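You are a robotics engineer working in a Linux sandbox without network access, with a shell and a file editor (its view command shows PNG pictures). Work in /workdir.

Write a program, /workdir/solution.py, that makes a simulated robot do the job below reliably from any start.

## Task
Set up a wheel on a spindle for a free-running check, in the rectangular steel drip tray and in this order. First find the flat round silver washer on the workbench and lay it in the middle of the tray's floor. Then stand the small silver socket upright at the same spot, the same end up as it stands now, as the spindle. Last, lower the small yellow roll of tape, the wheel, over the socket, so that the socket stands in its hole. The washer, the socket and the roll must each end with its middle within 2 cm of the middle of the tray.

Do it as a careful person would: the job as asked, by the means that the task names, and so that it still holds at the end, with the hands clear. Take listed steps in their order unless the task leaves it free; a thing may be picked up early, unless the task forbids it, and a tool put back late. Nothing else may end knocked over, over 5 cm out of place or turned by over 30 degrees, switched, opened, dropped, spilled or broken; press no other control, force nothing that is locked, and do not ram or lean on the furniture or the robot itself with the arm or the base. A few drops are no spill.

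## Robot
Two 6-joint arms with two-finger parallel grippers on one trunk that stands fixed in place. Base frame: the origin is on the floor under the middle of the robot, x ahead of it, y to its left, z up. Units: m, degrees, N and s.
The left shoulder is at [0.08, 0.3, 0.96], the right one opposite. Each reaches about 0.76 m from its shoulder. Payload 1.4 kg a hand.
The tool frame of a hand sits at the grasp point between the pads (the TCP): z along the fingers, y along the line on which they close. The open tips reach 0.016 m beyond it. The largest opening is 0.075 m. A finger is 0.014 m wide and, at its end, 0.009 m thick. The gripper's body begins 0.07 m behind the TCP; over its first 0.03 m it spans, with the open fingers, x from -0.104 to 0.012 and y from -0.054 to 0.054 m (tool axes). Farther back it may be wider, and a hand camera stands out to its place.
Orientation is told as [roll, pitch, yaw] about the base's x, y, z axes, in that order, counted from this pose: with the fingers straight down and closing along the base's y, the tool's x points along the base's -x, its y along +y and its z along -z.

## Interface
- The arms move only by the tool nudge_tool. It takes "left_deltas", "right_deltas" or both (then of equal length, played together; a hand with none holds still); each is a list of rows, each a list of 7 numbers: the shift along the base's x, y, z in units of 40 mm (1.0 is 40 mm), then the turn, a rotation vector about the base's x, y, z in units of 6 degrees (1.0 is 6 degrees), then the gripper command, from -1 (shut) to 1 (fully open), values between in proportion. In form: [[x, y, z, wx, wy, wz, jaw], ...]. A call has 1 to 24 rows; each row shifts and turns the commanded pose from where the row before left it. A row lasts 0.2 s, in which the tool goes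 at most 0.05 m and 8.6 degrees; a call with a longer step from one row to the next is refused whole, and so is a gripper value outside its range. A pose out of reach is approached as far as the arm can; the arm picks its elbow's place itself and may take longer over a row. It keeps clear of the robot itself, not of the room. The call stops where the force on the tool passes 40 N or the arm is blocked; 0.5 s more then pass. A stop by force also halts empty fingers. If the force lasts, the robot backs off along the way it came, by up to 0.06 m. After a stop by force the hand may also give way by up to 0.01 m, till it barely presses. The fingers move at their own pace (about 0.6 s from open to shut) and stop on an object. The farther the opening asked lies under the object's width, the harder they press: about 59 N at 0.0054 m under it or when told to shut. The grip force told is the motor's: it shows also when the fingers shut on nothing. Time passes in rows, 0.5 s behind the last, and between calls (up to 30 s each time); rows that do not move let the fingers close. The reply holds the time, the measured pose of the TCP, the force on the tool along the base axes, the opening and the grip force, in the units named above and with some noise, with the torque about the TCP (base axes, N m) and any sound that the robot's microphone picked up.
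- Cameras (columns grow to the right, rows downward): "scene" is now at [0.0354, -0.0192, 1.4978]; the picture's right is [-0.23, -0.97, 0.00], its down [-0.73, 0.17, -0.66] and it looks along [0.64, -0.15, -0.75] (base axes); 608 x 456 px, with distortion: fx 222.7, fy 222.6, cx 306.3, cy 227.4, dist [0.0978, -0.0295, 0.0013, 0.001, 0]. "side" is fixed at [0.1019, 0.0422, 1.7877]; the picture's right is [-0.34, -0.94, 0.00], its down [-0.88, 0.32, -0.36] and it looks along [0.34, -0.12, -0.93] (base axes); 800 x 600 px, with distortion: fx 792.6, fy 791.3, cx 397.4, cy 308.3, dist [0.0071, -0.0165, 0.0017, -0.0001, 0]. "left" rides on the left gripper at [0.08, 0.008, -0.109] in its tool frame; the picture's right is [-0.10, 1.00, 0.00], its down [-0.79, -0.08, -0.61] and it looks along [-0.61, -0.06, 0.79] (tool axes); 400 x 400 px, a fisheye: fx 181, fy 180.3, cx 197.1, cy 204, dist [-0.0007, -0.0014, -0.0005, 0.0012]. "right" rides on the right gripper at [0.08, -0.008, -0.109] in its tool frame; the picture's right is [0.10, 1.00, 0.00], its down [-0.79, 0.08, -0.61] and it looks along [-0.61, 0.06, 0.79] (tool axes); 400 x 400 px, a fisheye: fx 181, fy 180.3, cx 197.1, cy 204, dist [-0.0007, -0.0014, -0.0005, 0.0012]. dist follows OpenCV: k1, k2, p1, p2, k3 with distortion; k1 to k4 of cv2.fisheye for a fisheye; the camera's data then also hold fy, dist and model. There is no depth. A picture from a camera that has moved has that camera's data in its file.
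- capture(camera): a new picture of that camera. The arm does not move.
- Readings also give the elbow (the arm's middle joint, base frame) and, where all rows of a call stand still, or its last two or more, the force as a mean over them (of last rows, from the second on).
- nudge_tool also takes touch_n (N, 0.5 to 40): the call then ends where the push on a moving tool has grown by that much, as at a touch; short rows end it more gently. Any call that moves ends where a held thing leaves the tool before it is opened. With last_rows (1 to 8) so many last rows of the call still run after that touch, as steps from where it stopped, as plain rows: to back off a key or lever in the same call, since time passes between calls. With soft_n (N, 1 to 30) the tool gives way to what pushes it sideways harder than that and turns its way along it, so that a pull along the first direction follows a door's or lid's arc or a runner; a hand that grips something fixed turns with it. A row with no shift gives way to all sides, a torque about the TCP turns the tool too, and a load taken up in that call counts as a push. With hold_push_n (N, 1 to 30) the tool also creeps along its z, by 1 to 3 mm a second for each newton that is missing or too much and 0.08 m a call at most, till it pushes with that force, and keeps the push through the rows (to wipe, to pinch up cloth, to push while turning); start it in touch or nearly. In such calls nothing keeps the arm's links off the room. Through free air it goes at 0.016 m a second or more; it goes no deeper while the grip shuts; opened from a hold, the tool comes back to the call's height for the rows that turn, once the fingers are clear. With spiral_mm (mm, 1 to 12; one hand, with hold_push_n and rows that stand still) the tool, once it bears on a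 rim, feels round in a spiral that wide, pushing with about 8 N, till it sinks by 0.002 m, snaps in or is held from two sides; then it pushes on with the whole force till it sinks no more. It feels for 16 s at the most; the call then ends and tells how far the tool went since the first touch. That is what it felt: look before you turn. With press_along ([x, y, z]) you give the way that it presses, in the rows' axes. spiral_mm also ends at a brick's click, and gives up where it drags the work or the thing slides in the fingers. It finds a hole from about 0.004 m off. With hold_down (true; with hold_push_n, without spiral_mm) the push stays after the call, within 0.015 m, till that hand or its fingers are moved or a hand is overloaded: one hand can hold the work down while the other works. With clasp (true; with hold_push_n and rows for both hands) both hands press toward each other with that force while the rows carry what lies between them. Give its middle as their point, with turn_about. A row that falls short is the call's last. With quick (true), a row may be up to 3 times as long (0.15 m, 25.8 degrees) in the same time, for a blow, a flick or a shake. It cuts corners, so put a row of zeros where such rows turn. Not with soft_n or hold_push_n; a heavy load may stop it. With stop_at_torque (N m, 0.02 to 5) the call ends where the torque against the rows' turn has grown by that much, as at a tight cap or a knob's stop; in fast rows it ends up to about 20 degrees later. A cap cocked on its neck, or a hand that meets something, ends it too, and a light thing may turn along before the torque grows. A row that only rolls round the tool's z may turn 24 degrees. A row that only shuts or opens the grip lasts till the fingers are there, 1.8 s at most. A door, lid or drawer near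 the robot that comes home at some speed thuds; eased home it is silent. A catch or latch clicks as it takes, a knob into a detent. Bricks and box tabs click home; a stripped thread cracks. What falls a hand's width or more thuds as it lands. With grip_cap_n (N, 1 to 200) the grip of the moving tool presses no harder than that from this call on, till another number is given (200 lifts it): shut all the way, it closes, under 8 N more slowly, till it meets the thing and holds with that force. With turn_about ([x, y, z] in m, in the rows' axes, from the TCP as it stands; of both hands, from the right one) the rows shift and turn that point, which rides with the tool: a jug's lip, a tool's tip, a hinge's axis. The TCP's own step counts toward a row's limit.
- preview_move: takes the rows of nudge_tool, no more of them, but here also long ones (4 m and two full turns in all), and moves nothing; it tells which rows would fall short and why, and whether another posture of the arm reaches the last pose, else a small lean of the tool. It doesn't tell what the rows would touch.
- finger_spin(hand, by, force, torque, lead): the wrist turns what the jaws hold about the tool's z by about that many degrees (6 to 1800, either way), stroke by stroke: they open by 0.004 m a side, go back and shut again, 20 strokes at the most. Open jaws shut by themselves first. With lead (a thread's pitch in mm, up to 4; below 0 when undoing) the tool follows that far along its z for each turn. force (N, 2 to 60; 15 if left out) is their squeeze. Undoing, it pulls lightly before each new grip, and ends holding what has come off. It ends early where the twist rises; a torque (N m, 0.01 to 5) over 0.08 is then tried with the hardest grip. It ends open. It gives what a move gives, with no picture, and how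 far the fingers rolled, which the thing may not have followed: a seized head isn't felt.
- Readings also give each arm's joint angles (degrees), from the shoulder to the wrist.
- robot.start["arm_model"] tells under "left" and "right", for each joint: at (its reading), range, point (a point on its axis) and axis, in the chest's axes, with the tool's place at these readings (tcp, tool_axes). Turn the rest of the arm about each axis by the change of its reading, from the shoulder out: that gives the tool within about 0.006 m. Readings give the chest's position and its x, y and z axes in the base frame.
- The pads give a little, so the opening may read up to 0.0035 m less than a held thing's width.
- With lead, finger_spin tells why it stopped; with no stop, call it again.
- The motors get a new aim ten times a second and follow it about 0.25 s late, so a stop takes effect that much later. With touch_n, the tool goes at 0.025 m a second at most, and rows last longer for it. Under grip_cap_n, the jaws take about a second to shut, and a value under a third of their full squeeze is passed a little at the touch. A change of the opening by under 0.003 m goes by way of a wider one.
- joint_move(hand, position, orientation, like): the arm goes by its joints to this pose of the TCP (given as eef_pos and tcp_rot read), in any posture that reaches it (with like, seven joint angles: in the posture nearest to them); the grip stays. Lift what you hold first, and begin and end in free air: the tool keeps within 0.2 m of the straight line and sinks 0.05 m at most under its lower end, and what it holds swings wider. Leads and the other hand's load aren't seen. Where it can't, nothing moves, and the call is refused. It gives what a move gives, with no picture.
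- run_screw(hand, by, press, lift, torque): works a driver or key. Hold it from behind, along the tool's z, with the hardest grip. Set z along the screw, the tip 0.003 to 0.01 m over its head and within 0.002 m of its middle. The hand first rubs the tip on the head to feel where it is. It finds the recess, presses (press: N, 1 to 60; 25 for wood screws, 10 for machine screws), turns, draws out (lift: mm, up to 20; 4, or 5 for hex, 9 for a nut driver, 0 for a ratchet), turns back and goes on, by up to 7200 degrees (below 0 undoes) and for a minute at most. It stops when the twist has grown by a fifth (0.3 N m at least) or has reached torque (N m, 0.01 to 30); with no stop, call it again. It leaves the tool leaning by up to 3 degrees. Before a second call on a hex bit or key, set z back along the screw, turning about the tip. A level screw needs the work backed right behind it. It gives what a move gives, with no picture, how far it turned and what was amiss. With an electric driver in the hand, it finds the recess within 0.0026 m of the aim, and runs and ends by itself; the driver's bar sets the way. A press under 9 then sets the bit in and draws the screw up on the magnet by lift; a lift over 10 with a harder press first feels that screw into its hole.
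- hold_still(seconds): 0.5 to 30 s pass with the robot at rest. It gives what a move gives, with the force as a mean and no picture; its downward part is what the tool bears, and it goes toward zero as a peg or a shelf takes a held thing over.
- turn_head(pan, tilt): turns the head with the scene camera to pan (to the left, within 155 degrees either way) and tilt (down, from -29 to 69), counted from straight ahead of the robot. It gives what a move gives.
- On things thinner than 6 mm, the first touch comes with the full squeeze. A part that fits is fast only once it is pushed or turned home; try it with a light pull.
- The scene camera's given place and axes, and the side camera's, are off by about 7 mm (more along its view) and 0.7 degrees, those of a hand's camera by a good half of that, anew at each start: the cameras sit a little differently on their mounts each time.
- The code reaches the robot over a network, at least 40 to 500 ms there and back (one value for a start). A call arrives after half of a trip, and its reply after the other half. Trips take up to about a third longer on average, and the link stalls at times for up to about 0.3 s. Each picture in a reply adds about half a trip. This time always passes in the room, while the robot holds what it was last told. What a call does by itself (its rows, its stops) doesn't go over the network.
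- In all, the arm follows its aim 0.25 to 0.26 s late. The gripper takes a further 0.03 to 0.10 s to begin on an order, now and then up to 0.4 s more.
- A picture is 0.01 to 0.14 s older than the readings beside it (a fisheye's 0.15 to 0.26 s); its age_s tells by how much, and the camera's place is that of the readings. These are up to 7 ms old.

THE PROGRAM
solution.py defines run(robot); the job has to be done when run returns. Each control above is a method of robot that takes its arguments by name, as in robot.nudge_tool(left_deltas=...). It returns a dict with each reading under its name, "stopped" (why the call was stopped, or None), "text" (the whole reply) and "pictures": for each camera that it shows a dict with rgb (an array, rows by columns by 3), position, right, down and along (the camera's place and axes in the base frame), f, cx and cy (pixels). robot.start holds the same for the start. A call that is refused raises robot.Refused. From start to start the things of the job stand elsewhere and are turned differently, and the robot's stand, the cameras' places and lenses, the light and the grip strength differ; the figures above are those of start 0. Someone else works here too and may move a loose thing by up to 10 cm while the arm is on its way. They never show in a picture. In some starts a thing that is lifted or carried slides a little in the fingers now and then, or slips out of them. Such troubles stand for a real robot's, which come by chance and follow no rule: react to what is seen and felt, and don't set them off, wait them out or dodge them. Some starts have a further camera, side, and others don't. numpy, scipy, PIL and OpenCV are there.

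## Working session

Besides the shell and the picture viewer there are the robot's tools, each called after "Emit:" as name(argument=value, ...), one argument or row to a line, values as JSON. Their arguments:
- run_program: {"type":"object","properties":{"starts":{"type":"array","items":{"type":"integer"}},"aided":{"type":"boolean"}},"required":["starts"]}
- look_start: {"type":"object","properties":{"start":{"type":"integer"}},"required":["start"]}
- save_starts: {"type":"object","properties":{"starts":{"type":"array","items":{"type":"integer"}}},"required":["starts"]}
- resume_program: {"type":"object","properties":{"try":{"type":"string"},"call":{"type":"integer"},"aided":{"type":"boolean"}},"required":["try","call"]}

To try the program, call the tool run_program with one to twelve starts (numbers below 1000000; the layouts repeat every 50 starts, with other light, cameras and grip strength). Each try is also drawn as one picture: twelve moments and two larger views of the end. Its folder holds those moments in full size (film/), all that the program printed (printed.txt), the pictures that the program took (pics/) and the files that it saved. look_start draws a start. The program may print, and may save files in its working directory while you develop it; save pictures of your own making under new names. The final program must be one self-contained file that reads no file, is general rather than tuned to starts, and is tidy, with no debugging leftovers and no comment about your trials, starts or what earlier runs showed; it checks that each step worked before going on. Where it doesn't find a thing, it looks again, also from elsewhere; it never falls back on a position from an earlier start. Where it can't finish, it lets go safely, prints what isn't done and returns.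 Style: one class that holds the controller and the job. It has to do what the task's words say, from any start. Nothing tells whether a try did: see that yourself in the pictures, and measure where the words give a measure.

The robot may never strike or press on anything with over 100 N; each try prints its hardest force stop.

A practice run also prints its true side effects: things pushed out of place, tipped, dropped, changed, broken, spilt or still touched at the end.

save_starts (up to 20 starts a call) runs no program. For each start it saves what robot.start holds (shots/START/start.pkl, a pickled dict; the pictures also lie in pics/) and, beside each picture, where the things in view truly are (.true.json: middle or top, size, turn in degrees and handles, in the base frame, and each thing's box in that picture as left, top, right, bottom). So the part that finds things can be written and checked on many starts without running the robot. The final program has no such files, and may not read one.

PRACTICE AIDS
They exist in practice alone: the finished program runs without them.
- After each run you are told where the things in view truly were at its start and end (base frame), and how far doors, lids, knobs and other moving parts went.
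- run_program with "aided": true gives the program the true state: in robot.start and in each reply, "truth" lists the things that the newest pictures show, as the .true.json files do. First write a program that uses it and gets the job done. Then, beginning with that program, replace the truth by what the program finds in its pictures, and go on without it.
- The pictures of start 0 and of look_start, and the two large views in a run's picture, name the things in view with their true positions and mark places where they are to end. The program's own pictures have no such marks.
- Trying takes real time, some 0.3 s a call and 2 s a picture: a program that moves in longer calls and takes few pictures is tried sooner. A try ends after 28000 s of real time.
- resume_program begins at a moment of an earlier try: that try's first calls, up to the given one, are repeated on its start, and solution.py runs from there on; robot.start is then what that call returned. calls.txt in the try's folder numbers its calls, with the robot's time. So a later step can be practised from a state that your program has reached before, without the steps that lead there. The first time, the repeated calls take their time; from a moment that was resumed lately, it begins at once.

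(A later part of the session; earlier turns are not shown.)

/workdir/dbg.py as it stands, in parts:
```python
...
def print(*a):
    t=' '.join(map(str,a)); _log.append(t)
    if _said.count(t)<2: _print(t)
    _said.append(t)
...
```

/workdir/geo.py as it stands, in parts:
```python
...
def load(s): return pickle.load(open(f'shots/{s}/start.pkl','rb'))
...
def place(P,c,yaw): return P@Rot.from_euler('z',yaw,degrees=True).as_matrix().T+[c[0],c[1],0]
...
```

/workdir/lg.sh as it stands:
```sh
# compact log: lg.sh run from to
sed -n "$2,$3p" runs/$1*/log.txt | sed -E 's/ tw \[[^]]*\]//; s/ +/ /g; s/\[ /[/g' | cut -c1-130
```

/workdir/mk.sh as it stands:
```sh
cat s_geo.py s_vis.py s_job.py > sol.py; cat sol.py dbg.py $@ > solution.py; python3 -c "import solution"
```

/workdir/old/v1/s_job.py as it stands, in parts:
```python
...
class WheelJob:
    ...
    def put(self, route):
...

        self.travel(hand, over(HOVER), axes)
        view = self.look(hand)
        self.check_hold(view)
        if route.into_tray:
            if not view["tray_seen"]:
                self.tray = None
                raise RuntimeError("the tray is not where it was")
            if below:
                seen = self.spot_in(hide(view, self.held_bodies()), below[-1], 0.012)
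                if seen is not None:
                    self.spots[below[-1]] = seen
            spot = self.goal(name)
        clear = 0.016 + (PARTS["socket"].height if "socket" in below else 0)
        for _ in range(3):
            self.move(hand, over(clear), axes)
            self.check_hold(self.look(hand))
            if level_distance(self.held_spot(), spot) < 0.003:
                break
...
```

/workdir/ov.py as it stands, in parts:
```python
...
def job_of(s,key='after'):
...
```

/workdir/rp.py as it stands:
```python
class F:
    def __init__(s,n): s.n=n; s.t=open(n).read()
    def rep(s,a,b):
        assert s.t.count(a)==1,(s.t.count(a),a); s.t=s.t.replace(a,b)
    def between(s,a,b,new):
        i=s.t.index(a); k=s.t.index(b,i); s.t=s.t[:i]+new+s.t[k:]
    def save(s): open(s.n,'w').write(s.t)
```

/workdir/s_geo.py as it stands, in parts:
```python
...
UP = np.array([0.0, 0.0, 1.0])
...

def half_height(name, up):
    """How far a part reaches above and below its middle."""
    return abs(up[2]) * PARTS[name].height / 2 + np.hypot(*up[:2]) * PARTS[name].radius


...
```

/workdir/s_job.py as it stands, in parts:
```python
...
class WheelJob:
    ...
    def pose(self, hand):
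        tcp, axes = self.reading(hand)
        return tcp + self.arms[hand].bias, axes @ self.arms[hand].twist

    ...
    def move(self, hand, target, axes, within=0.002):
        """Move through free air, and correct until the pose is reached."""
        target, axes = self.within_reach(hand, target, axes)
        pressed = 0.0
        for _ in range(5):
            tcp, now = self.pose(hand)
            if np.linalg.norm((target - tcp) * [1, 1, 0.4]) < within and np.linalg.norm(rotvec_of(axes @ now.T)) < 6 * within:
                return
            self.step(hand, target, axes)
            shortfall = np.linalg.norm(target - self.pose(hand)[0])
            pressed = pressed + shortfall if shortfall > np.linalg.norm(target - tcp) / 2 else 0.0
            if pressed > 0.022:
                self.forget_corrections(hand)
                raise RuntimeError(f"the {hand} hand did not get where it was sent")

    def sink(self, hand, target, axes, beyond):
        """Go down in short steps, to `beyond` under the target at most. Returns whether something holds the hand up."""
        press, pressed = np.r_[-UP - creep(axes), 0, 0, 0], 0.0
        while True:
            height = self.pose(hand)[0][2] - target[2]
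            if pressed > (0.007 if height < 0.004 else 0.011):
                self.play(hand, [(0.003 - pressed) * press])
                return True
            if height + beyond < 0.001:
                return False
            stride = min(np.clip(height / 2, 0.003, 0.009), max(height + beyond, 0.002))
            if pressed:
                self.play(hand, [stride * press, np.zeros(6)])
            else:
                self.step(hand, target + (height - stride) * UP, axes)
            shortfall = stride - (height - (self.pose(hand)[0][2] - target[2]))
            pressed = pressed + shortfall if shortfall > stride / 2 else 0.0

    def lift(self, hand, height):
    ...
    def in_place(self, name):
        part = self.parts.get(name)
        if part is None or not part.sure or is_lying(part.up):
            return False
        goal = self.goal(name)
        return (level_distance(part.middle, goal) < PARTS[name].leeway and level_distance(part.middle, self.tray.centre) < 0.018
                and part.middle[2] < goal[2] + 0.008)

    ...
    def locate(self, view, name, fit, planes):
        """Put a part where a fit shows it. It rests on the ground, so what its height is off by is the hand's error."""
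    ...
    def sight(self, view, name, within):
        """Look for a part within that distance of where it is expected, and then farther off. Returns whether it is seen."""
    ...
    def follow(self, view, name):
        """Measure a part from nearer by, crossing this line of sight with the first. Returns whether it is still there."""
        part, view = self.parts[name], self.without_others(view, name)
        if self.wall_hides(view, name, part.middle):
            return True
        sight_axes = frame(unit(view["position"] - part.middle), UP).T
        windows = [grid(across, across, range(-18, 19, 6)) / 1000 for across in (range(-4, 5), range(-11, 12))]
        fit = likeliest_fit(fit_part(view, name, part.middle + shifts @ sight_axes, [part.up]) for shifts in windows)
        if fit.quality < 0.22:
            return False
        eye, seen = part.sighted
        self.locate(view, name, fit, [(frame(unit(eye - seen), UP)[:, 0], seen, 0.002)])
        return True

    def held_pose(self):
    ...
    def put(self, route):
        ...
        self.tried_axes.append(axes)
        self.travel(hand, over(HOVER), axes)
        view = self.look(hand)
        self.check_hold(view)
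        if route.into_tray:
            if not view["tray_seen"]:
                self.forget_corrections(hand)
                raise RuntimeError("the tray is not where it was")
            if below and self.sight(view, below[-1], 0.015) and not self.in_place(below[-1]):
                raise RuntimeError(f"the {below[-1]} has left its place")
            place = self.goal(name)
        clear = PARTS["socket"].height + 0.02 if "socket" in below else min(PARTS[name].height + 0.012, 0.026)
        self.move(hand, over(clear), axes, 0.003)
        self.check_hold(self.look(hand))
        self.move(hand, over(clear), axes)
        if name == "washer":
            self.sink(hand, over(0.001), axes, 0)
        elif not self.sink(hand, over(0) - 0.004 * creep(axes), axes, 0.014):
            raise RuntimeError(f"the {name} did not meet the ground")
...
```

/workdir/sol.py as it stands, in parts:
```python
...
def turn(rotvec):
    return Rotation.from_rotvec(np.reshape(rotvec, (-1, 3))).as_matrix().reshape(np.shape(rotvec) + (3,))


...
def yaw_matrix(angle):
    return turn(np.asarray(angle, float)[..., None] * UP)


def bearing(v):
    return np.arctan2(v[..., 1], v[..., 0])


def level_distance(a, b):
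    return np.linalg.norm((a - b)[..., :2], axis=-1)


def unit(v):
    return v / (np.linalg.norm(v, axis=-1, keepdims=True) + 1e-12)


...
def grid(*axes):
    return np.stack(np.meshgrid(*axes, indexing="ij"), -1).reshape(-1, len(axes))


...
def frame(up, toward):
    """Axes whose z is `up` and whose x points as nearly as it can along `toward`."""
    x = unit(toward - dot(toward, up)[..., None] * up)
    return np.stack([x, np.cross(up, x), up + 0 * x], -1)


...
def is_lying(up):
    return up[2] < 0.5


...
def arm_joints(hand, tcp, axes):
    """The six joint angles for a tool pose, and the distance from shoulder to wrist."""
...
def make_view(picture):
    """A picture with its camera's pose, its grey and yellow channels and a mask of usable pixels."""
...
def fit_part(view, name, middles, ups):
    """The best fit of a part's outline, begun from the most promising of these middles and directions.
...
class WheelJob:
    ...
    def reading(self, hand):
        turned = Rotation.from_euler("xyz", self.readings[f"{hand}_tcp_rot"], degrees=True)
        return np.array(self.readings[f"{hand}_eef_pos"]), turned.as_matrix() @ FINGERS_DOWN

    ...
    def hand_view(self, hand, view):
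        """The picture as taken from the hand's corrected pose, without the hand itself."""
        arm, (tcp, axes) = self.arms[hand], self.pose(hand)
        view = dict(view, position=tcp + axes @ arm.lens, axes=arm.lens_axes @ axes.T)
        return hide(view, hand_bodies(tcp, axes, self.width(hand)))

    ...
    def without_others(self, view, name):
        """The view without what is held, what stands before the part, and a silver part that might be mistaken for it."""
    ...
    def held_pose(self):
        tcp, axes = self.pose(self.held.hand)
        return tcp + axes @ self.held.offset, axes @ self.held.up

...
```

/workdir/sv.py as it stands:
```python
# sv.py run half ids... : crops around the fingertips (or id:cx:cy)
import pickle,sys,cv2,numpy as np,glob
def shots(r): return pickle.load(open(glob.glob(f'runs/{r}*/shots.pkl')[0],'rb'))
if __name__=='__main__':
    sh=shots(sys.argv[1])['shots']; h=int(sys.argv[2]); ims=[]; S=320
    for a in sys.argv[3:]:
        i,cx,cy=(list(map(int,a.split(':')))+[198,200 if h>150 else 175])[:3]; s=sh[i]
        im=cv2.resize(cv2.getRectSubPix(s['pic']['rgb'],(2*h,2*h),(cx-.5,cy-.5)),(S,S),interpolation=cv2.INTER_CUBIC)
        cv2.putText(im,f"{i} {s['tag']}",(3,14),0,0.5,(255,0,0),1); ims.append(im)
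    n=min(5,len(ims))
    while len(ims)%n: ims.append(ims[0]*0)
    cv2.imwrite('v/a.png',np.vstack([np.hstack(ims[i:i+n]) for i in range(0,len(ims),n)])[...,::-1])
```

```bash
cd /workdir && cat > pj.py <<'E'
import pickle,sys,numpy as np,sol as S
np.set_printoptions(precision=1,suppress=True,linewidth=200,sign=' ',floatmode='fixed')
d=pickle.load(open(f'/workdir/runs/{sys.argv[1]}/shots.pkl','rb'))
acc={}
for p in d['plays']:
    a=acc.setdefault(p[1],[p[3][0].copy(),p[3][1].copy()])
    for r in p[2]: a[0]=a[0]+r[:3]; a[1]=S.turn(r[3:])@a[1]
    if p[6+1]: acc[p[1]]=[p[4][0].copy(),p[4][1].copy()]
    if int(sys.argv[2])<=p[0]<=int(sys.argv[3]):
        q,st=S.arm_joints(p[1],*p[4]); c,sc=S.arm_joints(p[1],*a)
        print(p[0],'cmd',p[2][:,:3].sum(0)*1e3,'made',(p[4][0]-p[3][0])*1e3,'q',np.degrees(q[1:4]),'cmd-q',np.degrees(c-q)[1:4],'Fz',p[5][2],'%.3f %.3f'%(st,sc))
E
python3 pj.py 026_start108 131 153 | sed 's/  */ /g'; python3 pj.py 026_start108 70 80| sed 's/  */ /g'
```

```text
131 cmd [ -0.2 -1.8 -38.4] made [ 2.4 -1.0 -34.3] q [ 48.6 58.1 32.9] cmd-q [ 0.7 -0.3 -0.4] Fz 1.9 0.478 0.479
133 cmd [-2.6 -1.9 10.0] made [-4.1 -1.8 -6.7] q [ 48.2 60.3 31.4] cmd-q [-1.1 -0.1 -0.5] Fz 0.0 0.474 0.475
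134 cmd [ 1.2 0.8 9.2] made [ 1.0 -0.1 4.8] q [ 47.8 60.2 31.4] cmd-q [-1.6 -0.0 -0.5] Fz -2.4 0.475 0.475
135 cmd [-1.7 0.8 -9.0] made [-0.9 0.3 -1.9] q [ 46.4 63.6 28.1] cmd-q [-1.0 0.1 -0.5] Fz 0.9 0.468 0.468
136 cmd [-3.6 1.0 -9.0] made [ -4.6 1.7 -10.8] q [ 45.7 67.1 25.6] cmd-q [-1.0 -0.1 -0.6] Fz -0.4 0.461 0.462
137 cmd [ 5.9 -2.4 -10.5] made [ 4.5 -2.1 2.6] q [ 46.2 66.1 25.3] cmd-q [ 1.1 -1.4 -0.0] Fz -0.6 0.463 0.466
138 cmd [ 3.5 -0.9 8.6] made [ 5.2 -3.2 8.9] q [ 47.2 62.5 27.5] cmd-q [ 0.7 -1.0 0.3] Fz -1.4 0.470 0.472
140 cmd [ 1.1 -0.6 53.0] made [ 1.3 -1.1 40.3] q [ 47.6 52.6 37.1] cmd-q [-0.9 -0.2 -0.3] Fz -1.8 0.487 0.487
141 cmd [-8.0 5.2 -4.2] made [-4.9 3.8 -2.8] q [ 47.2 53.3 38.2] cmd-q [-0.9 -0.4 0.8] Fz 0.8 0.486 0.486
143 cmd [ 2.4 0.2 -45.6] made [ 0.2 1.2 -35.7] q [ 47.9 59.7 31.7] cmd-q [ 0.3 -0.5 0.3] Fz 0.1 0.475 0.476
145 cmd [-1.5 0.4 1.6] made [-2.5 1.1 -8.2] q [ 47.7 61.7 30.3] cmd-q [-1.4 1.0 -1.3] Fz 0.3 0.472 0.470
146 cmd [ 0.6 -0.4 -9.0] made [ 0.6 0.4 -9.8] q [ 47.4 65.0 26.5] cmd-q [-1.1 0.3 -0.7] Fz 1.2 0.465 0.465
147 cmd [ -1.7 0.5 -23.7] made [ 0.4 -0.1 -5.7] q [ 47.5 66.3 24.8] cmd-q [ 0.6 0.5 -0.9] Fz 1.5 0.463 0.462
148 cmd [ -0.8 -0.4 -11.2] made [ -1.7 -0.8 -13.6] q [ 48.4 67.5 23.3] cmd-q [ 0.6 -0.0 -0.4] Fz 2.1 0.461 0.461
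149 cmd [ 0.9 1.6 -7.4] made [ 0.6 1.6 -6.1] q [ 48.6 68.6 21.9] cmd-q [ 0.9 -0.3 -0.3] Fz 2.4 0.458 0.459
150 cmd [ 2.6 -2.7 -1.7] made [ 3.3 -2.6 -0.3] q [ 49.2 67.9 21.4] cmd-q [ 0.8 0.1 -0.7] Fz 1.8 0.460 0.459
151 cmd [-1.2 0.3 -3.0] made [ 1.3 -1.0 0.5] q [ 49.2 68.1 20.7] cmd-q [ 0.7 0.9 -0.8] Fz 2.1 0.459 0.458
152 cmd [-1.2 0.3 -3.0] made [ 2.1 -1.2 -0.4] q [ 49.2 68.6 19.4] cmd-q [ 0.6 1.2 -0.2] Fz 2.6 0.458 0.456
153 cmd [ 2.3 -0.6 5.8] made [-0.3 0.5 0.2] q [ 49.1 68.6 19.5] cmd-q [ 0.9 -0.5 1.1] Fz 1.3 0.458 0.459
70 cmd [ 11.6 -5.1 -63.5] made [ 12.3 -5.5 -63.8] q [ 65.8 36.7 25.8] cmd-q [ 0.8 -0.1 -0.2] Fz 1.1 0.506 0.506
71 cmd [-0.7 2.5 16.0] made [-3.4 1.8 -5.2] q [ 64.9 39.4 24.6] cmd-q [-0.4 -1.5 0.8] Fz -2.0 0.503 0.505
72 cmd [ 2.8 1.0 21.2] made [ 3.3 0.2 17.7] q [ 64.5 36.9 26.1] cmd-q [-0.9 -1.2 0.7] Fz -2.1 0.506 0.507
74 cmd [ 1.9 -1.5 -24.5] made [ 3.1 0.2 -0.1] q [ 64.3 38.1 24.1] cmd-q [ 1.3 -1.2 0.5] Fz 0.8 0.505 0.506
75 cmd [-4.4 0.8 -9.0] made [ -5.0 0.3 -20.6] q [ 63.7 43.2 20.6] cmd-q [-0.2 -0.2 -0.1] Fz -0.4 0.499 0.500
76 cmd [ 8.6 -1.6 -3.1] made [ 7.0 -1.4 7.7] q [ 65.1 39.5 21.7] cmd-q [ 2.0 -2.7 0.9] Fz 1.2 0.503 0.506
77 cmd [ 5.1 -0.9 10.5] made [ 5.1 -0.6 -0.6] q [ 70.9 27.5 29.2] cmd-q [ 0.2 -0.9 -0.3] Fz 0.6 0.513 0.513
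79 cmd [-14.4 0.5 42.6] made [-12.9 -0.1 24.9] q [ 62.8 37.8 26.6] cmd-q [-1.5 -1.0 0.6] Fz -3.3 0.505 0.506
80 cmd [ 7.5 -3.4 -32.9] made [ 9.0 -0.7 2.7] q [ 63.3 37.9 23.5] cmd-q [ 1.6 -0.8 0.3] Fz 0.8 0.505 0.506
```

```bash
cd /workdir && python3 - <<'E'
from rp import F
j=F('s_job.py')
j.rep('''            shortfall = np.linalg.norm(target - self.pose(hand)[0])
            pressed = pressed + shortfall if shortfall > np.linalg.norm(target - tcp) / 2 else 0.0
''','''            pressed = hold_up(pressed, target - tcp, self.pose(hand)[0] - tcp)
''')
j.rep('''            height = self.pose(hand)[0][2] - target[2]
            if pressed >''','''            tcp = self.pose(hand)[0]
            height = tcp[2] - target[2]
            if pressed >''')
j.rep('''            shortfall = stride - (height - (self.pose(hand)[0][2] - target[2]))
            pressed = pressed + shortfall if shortfall > stride / 2 else 0.0
''','''            pressed = hold_up(pressed, -stride * UP, self.pose(hand)[0] - tcp)
''')
j.save()
g=F('s_geo.py')
g.rep('''def half_height(''','''def hold_up(pressed, sent, made):
    """How far a hand has been sent in vain, after one more move. A move that is half made or more clears the count."""
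    share = sent @ made / (sent @ sent + 1e-12)
    return pressed + np.linalg.norm(sent) * (1 - max(share, 0)) if share < 0.5 else 0.0


def half_height(''')
g.save()
E
sh mk.sh; sh lg.sh 026_start114 28 125 | grep -v "held q off\|#" | cut -c1-110
```

```text
[40] route socket left cost 3.2 head/lean -9/36 -19/36 tray
[43] tape r0.04 q 0.70 [466.1 197.0 859.5] err [6.6 9.4 0.5] tilt 0
[43] socket r0.04 q 0.49 0.41 0.35 [546.2 234.2 864.0] err [7.0 8.9 0.0] tilt 0
[46] socket follow q 0.48 0.48 [544.5 235.6 864.0] err [5.3 10.4 0.0] tilt 0
[51] sink False at [-0.6 -1.4 -1.1] short [1.5 -0.8 -2.6 -2.2]
[52] socket follow q 0.43 0.43 [552.5 232.4 864.0] err [13.3 7.2 0.0] tilt 0
[58] sink False at [-0.4 -0.6 -1.8] short [0.3 -1.5 -3.7 -1.8]
[59] socket follow q 0.39 0.39 [553.4 229.9 864.0] err [14.2 4.6 0.0] tilt 0
[60] shut: w 16.3 F 28.4
[62] route socket left cost 1.2 head/lean - -19/36 tray
[64] washer r0.015 q 0.40 [416.7 -108.0 855.2] err [-3.5 2.8 0.2] tilt 0
[74] sink True at [4.3 -3.3 -1.3] short [-4.2 -1.8 -1.4 2.7]
[77] socket r0.015 q 0.03 0.03 0.15 0.18 0.25 0.28 NONE [421.1 -111.2 870.5] err [26.0 -16.2 8.5] tilt 90
[77] put done q 0.03 0.03 0.15 0.18 0.25 0.28
[77] route socket right cost 0.0 head/lean 28/20 28/20 tray
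[83] socket r0.04 q 0.24 0.29 0.44 [392.7 -98.1 863.0] LYING 157 (0.20) err [-2.4 -3.0 1.0] tilt 90
[83] route socket left cost 31.1 head/lean -23/52 49/-32 RELAY [360.0 240.0 864.0]
[89] socket r0.04 q 0.22 0.23 0.34 0.22 0.23 0.34 [382.1 -85.7 863.0] LYING 146 (0.18) err [-13.0 9.3 1.0] til
[91] socket follow q [382.1 -85.7 863.0] LYING 146 (0.18) err [-13.0 9.3 1.0] tilt 90
[99] sink True at [3.0 -4.1 6.5] short [-0.4 -0.0 3.6]
[100] socket follow q [382.1 -85.7 863.0] LYING 146 (0.18) err [-13.2 8.9 1.0] tilt 90
[101] shut: w 18.3 F 27.5
[103] route socket left cost 18.7 head/lean - 49/-32 RELAY [360.0 240.0 864.0]
[112] sink True at [-1.7 -3.2 16.8] short [0.5 8.1]
[115] socket r0.015 q 0.62 [361.7 233.2 864.0] err [4.6 4.6 0.0] tilt 0
[115] put done q 0.62
[115] route socket left cost 1.2 head/lean -12/32 -29/32 tray
[118] tape r0.04 q 0.70 [468.3 187.3 859.5] err [8.8 -0.2 0.5] tilt 0
[118] socket r0.04 q 0.63 [360.5 231.6 864.0] err [3.4 2.9 0.0] tilt 0
[120] socket follow q 0.49 0.49 [360.4 231.2 864.0] err [3.3 2.6 0.0] tilt 0
[124] sink False at [-1.3 0.4 -4.4] short [-4.3 -4.6 -4.7]
[125] socket follow q 0.35 0.35 [366.2 227.7 864.0] err [9.1 -0.9 0.0] tilt 0
[131] sink False at [-0.8 0.3 -2.8] short [-2.4 -4.3 1.0 -2.5]
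[132] socket follow q 0.34 0.34 [369.9 226.0 864.0] err [12.7 -2.6 0.0] tilt 0
[133] shut: w 18.4 F 26.3
[135] route socket left cost 1.1 head/lean - -29/32 tray
[137] washer r0.015 q 0.44 [423.4 -112.1 855.2] err [-2.9 1.6 0.2] tilt 0
[147] sink True at [3.2 -3.1 -1.3] short [-4.0 3.3 1.2 3.0]
[150] socket r0.015 q 0.29 0.20 0.26 0.29 0.31 0.25 [410.6 -106.0 868.0] err [0.4 -0.1 -1.0] tilt 9
[150] put done q 0.29 0.20 0.26 0.29 0.31 0.25
[150] route socket right cost 0.0 head/lean 29/20 28/20 tray
[156] socket r0.04 q 0.46 0.45 0.33 [408.2 -103.6 868.0] err [-2.0 2.3 -1.0] tilt 9
[158] socket follow q 0.32 0.32 [407.8 -105.0 868.0] err [-2.4 0.9 -1.0] tilt 9
[163] sink False at [-1.7 -0.3 -4.5] short [0.4 -0.6 -3.9 -4.3]
[164] socket follow q 0.32 0.32 [408.5 -102.2 868.0] err [-1.6 3.7 -1.0] tilt 9
[165] shut: w 16.1 F 29.0
[167] route socket right cost 0.0 head/lean - 28/20 tray
[169] washer r0.015 q 0.74 [428.1 -115.2 855.2] err [0.9 0.5 0.2] tilt 0
Setback: the washer has left its place.
[170] route socket right cost 7.3 head/lean - -27/20 RELAY [360.0 -450.0 864.0]
[181] sink True at [0.4 0.0 0.1] short [0.2 -2.3 -3.0 2.9]
[184] socket r0.015 q 0.68 [364.1 -452.2 864.0] err [-2.2 3.1 0.0] tilt 0
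```

```bash
cd /workdir && sh lg.sh 026_start114 29 50 | grep "#" ; grep -n "\[1[12][0-9]\] #\|\[13[0-9]\] #" runs/026_start114/log.txt | sed -E 's/ +/ /g' | cut -c1-140; python3 ov.py 2.6:60 026_start114 11 12 13 14 16
```

```text
[43] #10 l [536.8 228.5 960.3] b [-1.9 5.4 -2.5] w 38.0 tray 0.90 0.27 
[46] #11 l [540.6 233.7 906.1] b [-1.9 5.4 -5.0] w 38.0 tray 0.80 0.17 
[52] #12 l [538.4 235.0 872.4] b [-1.9 5.4 -6.0] w 38.0 
[59] #13 l [546.5 232.6 871.7] b [-1.9 5.4 -2.9] w 38.0 
[62] #14 l [548.4 232.3 950.7] b [-1.9 5.4 -2.5] w 16.3 tray 0.92 0.17 
[64] #15 l [412.8 -111.5 962.1] b [-3.7 0.8 -3.2] w 16.3 tray 0.88 0.80 
[66] #16 l [412.4 -107.2 908.1] b [-3.5 0.9 -4.2] w 16.3 tray 0.87 0.77 
74:[115] #25 l [ 364.5 247.0 947.3] b [-1.9 1.0 -0.6] tw [-3.0 1.0 -0.5] w 38.0 tray 0.86 0.38 
78:[118] #26 l [ 353.4 230.9 955.7] b [-6.2 2.1 -2.0] tw [-2.1 1.3 -1.2] w 38.0 tray 0.88 0.91 
81:[120] #27 l [ 357.7 232.1 909.2] b [-6.5 1.5 -1.3] tw [-2.2 1.5 -1.1] w 38.0 tray 0.77 0.80 
84:[125] #28 l [ 354.7 232.5 869.4] b [-6.5 1.5 -1.3] tw [-2.2 1.5 -1.1] w 38.0 
87:[132] #29 l [ 360.9 229.0 871.0] b [-6.5 1.5 -0.7] tw [-2.2 1.5 -1.1] w 38.0 
90:[135] #30 l [ 358.3 229.9 947.3] b [-7.3 1.8 -1.2] tw [-2.3 1.3 -1.0] w 18.4 tray 0.84 0.86 
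93:[137] #31 l [ 411.4 -102.3 959.4] b [-2.7 2.0 -2.6] tw [-3.1 1.2 -0.2] w 17.1 tray 0.86 0.77 
96:[139] #32 l [ 415.2 -107.0 902.7] b [-2.2 2.2 -3.5] tw [-3.1 1.2 -0.3] w 16.9 tray 0.82 0.71 
```

View /workdir/v/a.png

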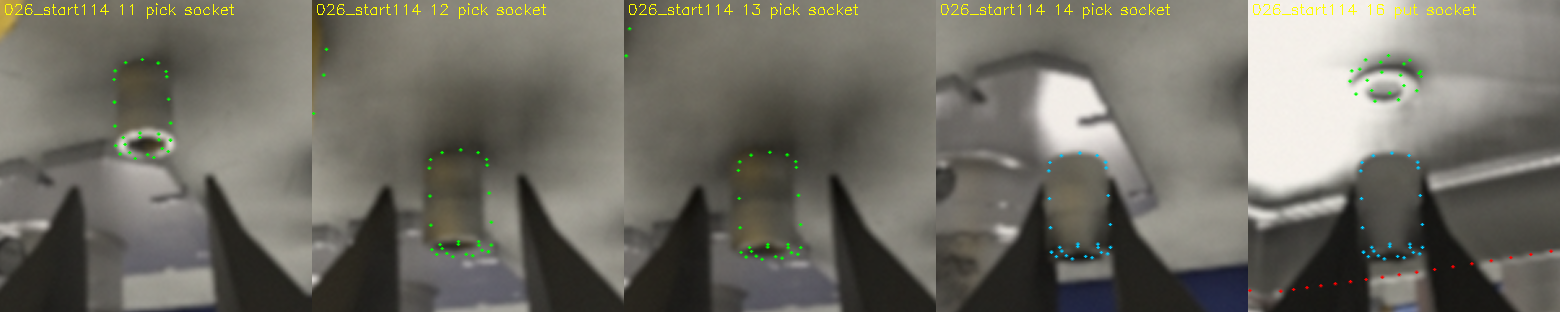

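```bash
cd /workdir && cat > sd.py <<'E'
import sys,glob,pickle,os,numpy as np,sol as S,ov
from sol import *
np.set_printoptions(precision=1,suppress=True,linewidth=200,sign=' ',floatmode='fixed')
def true_pos(j,truth,trs,name='socket'):
    t=[t for t in truth or [] if t['name']==name]
    if not t: return None
    a=np.radians(trs['yaw']); b=bearing(j.tray.rotation[:,0]); d=(b-a+np.pi/2)%np.pi-np.pi/2
    return yaw_matrix(d)@(np.array(t[0]['centre'])-[*trs.get('top',trs.get('centre'))[:2],.85])+j.tray.centre
R=[]
for f in sorted(sum([glob.glob(f'runs/{r}*/shots.pkl') for r in sys.argv[1:]],[])):
    sh=pickle.load(open(f,'rb'))['shots']; trs=None; seq=[]
    for i,s in enumerate(sh[:-2]):
        for t in s['truth'] or []:
            if t['name']=='drip tray': trs=t
        if 'after' not in s: seq=[]; continue
        if s['tag']=='pick socket' and not s['before']['held']:
            if s['after']['parts'].get('socket') is None: continue
            j=ov.job_of(s)
            if j.pose(s['cam'])[0][2]>0.93: seq=[]
            seq.append(i)
        elif s['tag']=='put socket' and s['before']['held'] and len(seq)>=3 and seq[-1]==i-2 and s['doubt']<0.002:
            h=s['cam']; j=ov.job_of(s); tp=true_pos(j,s['truth'],trs)
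            if tp is None or is_lying(sh[seq[-1]]['before']['parts']['socket'].up): seq=[]; continue
            tcp,A=j.pose(h); true_off=(tp-tcp)@A
            looks=[]
            for k in seq:
                jk=ov.job_of(sh[k]); v=dict(jk.hand_view(h,make_view(sh[k]['pic']))); nx=sh[k+1]['before']
                est=nx['parts']['socket'].middle if 'socket' in nx['parts'] else None
                dz=nx['arms'][h].bias[2]-jk.arms[h].bias[2]
                if est is None: t_,A_=jk.pose(h); est=t_+dz*UP+A_@nx['held'].offset
                ax=frame(unit(v['position']-est),UP).T
                fit=fit_part(jk.without_others(v,'socket'),'socket',est-dz*UP+grid(range(-4,5),range(-4,5),range(-18,19,3))/1000@ax,[UP])
                looks.append(dict(pose=jk.pose(h),read=jk.reading(h),eye=v['position'],fit=fit.centre,q=fit.quality,est=est,dz=dz,doubt=sh[k]['doubt']))
            held=[]
            for k in (i-1,i,i+1):
                if not sh[k]['before']['held'] or 'after' not in sh[k]: continue
                jk=ov.job_of(sh[k]); v=jk.hand_view(h,make_view(sh[k]['pic'])); m,u=jk.held_pose(); t_,A_=jk.pose(h)
                ax=frame(unit(v['position']-m),UP).T
                fit=fit_part(v,'socket',m+grid(range(-4,5),range(-2,3),range(-18,19,3))/1000@ax,[u])
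                held.append(dict(off=(fit.centre-t_)@A_,q=fit.quality))
            R.append(dict(run=f.split('/')[1],looks=looks,held=held,true=true_off,off=j.held.offset,A=A,lens=j.arms[h].lens,width=s['st'][h+'_grip_width'])); seq=[]
pickle.dump(R,open('sd.pkl','wb')); print(len(R))
E
time python3 sd.py 016 017 023 024 025 026
cat > sd2.py <<'E'
import pickle,numpy as np
from sol import *
np.set_printoptions(precision=1,suppress=True,linewidth=200,sign=' ',floatmode='fixed')
R=pickle.load(open('sd.pkl','rb')); E=[]
for r in R:
    L=r['looks']; tcp,A=L[-1]['pose']; fw=unit(np.cross(A[:,1],UP)); tr=tcp+A@r['true']
    H=[(A@(h['off']-r['true']))@fw for h in r['held']]+[np.nan]*3
    E.append([(A@(r['off']-r['true']))@fw]+[(L[k]['est']-tr)@fw for k in(0,1)]+[(L[k]['fit']-tr)@fw for k in(0,1,-1)]+H[:3])
E=np.array(E)*1e3
print('          now  est0 est1 size0 size1 sizeL held0 held1 held2')
print('mean',np.nanmean(E,0)); print('sd  ',np.nanstd(E,0)); print('mad ',1.48*np.nanmedian(np.abs(E-np.nanmedian(E,0)),0)); print('max ',np.nanmax(np.abs(E),0))
for r,e in sorted(zip(R,E),key=lambda x:-abs(x[1][0]))[:12]: print(r['run'],e,'q',[round(float(h['q']),2) for h in r['held']])
pickle.dump(E,open('sdE.pkl','wb'))
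E
python3 sd2.py
```

```text
68
          now  est0 est1 size0 size1 sizeL held0 held1 held2
mean [ 0.2  0.4  0.1 -0.6  0.2  0.2  0.6  2.6  2.9]
sd   [ 3.0  2.6  2.5  3.2  4.0  5.2  5.0  8.2  6.5]
mad  [ 1.5  2.1  2.4  3.4  2.8  2.4  2.3  2.8  3.2]
max  [ 13.2   8.4   8.8   7.3  23.4  20.6  21.8  25.6  19.4]
026_start114 [ 13.2   2.9   2.9   1.1   3.0  10.6   3.6   0.0   2.0] q [0.52, 0.26, 0.46]
023_start26 [ 9.4  2.2  8.8 -1.0 23.4 13.1 10.5  1.4 11.4] q [0.27, 0.34, 0.26]
026_start114 [ 7.8  0.1 -1.8 -4.5 -2.7 11.8  1.4 25.6  3.8] q [0.44, 0.28, 0.34]
025_start89 [ 6.3  3.0  1.9 -1.6 -1.5  0.1 -0.6 25.3  0.6] q [0.43, 0.36, 0.43]
025_start88 [ 5.8  0.7  3.2  2.6  2.4  3.6 -0.1 16.3  0.4] q [0.57, 0.32, 0.39]
025_start84 [ 5.1  8.4  0.2 -3.5 -0.8 -0.6  3.2 -5.1  5.9] q [0.34, 0.22, 0.22]
026_start106 [-4.8 -0.6 -0.5 -2.7  6.9 -5.9  1.2  0.6  2.0] q [0.44, 0.42, 0.4]
016_start0 [ -3.9  -3.7  -2.5  -3.7  -4.1  -3.6 -21.8  -0.4  13.4] q [0.0, 0.16, 0.22]
017_start8 [-3.8 -0.7 -4.2 -1.4 -1.5 -2.5 -5.5 -3.0 -7.8] q [0.54, 0.47, 0.21]
026_start117 [-3.4 -6.2 -2.3 -3.2 -5.1 -3.3  1.8  0.4 -5.1] q [0.53, 0.19, 0.3]
026_start112 [-3.4 -1.9 -0.5 -4.1  0.6 -2.4 -0.1  8.5 -0.8] q [0.34, 0.27, 0.3]
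025_start85 [-3.2 -1.1 -1.8 -6.0 -6.4 -8.1  2.7  1.4 13.1] q [0.59, 0.41, 0.38]
real	1m48.556s
user	1m51.936s
sys	0m2.800s
```

```bash
cd /workdir && python3 - <<'E'
import pickle,numpy as np
E=pickle.load(open('sdE.pkl','rb'))
def st(n,e): print(f'{n:22s} sd {np.std(e):.2f} p90 {np.percentile(abs(e),90):.1f} top',np.sort(abs(e))[::-1][:5].round(1))
st('now',E[:,0]); st('now+est1',E[:,[0,2]].mean(1)); st('now+est0',E[:,[0,1]].mean(1)); st('mean3',E[:,:3].mean(1)); st('median3',np.median(E[:,:3],1))
st('2now+0+1',E[:,[0,0,1,2]].mean(1))
st('med now,est1,held0',np.median(E[:,[0,2,6]],1)); st('med4',np.median(E[:,[0,1,2,6]],1))
E
```

```text
now                    sd 2.99 p90 4.2 top [13.2  9.4  7.8  6.3  5.8]
now+est1               sd 2.35 p90 3.0 top [9.1 8.  4.5 4.1 4. ]
now+est0               sd 2.37 p90 3.8 top [8.  6.8 5.8 4.8 4.6]
mean3                  sd 2.14 p90 3.3 top [6.8 6.3 4.6 4.6 4. ]
median3                sd 2.21 p90 3.6 top [8.8 5.2 5.1 4.  3.8]
2now+0+1               sd 2.27 p90 3.6 top [8.  7.4 4.7 4.3 4.1]
med now,est1,held0     sd 2.06 p90 3.2 top [9.4 4.2 4.1 3.9 3.6]
med4                   sd 1.99 p90 3.1 top [9.1 4.2 4.1 4.  3.9]
```

```bash
cd /workdir && python3 - <<'E'
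import glob,re,numpy as np
R={'washer':[],'socket':[]}
for f in sorted(sum([glob.glob(f'runs/{r}*/log.txt') for r in('024','025','026','017','016')],[])):
    last={}; L=open(f).read().split('\n')
    for i,l in enumerate(L):
        m=re.search(r'(washer|socket) r0.015 q ([\d\. -]+?) +\[.*err \[([^\]]*)\] tilt (\d+)',l)
        if not m or 'NONE' in l or 'LYING' in l: continue
        e=np.array(m[3].split(),float)[:2]; q=max(map(float,m[2].split()))
        if 'put done' in L[i+1]: last[m[1]]=(e,q)
        elif m[1] in last and 'held' in L[i-1]: R[m[1]].append((*last[m[1]][0],*e,last[m[1]][1],q))
for k,r in R.items():
    r=np.array(r); a,b=r[:,:2],r[:,2:4]; w=(r[:,5:6]**4/(r[:,4:5]**4+r[:,5:6]**4))
    for n,e in(('release',a),('put',b),('mean',(a+b)/2),('byq',a*(1-w)+b*w)):
        d=np.linalg.norm(e,axis=1); print(k,len(r),n,'rms %.2f'%np.sqrt((d**2).mean()),np.sort(d)[::-1][:6].round(1))
E
```

```text
washer 40 release rms 1.07 [2.3 1.9 1.8 1.8 1.5 1.5]
washer 40 put rms 1.95 [4.5 4.  3.7 3.3 3.1 3. ]
washer 40 mean rms 1.26 [2.5 2.1 2.  1.9 1.9 1.9]
washer 40 byq rms 1.02 [2.1 2.1 1.9 1.5 1.3 1.3]
socket 36 release rms 1.56 [2.9 2.7 2.6 2.4 2.3 2.1]
socket 36 put rms 1.61 [3.1 2.7 2.6 2.5 2.4 2.2]
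socket 36 mean rms 1.39 [2.6 2.2 1.8 1.8 1.8 1.8]
socket 36 byq rms 1.37 [2.6 2.  1.9 1.8 1.8 1.8]
```

```bash
cd /workdir && python3 - <<'E'
from rp import F
j=F('s_job.py')
j.rep('''        """Measure a part from nearer by, crossing this line of sight with the first. Returns whether it is still there."""''',
'''        """Measure a part from nearer by, with the earlier looks to tell how far off it is. Returns whether it is still there."""''')
j.rep('''        self.locate(view, name, fit, [(frame(unit(eye - seen), UP)[:, 0], seen, 0.002)])
        return True
''','''        self.locate(view, name, fit, [(frame(unit(eye - seen), UP)[:, 0], seen, 0.002),
                                      (frame(UP, eye - seen)[:, 0], part.middle, 0.0025)])
        return True

    def confirm(self, view, name):
        """Make sure that a stacked part is still in place. If it seems not to have moved, this look only refines the last."""
        part = self.parts[name]
        before = part.middle
        if self.sight(view, name, 0.015) and level_distance(part.middle, before) < 0.006:
            part.middle = (part.middle + before) / 2
        if not self.in_place(name):
            raise RuntimeError(f"the {name} has left its place")
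''')
j.rep('''            if below and self.sight(view, below[-1], 0.015) and not self.in_place(below[-1]):
                raise RuntimeError(f"the {below[-1]} has left its place")
''','''            if below:
                self.confirm(view, below[-1])
''')
j.save()
E
sh mk.sh
```

```text
(no output)
```

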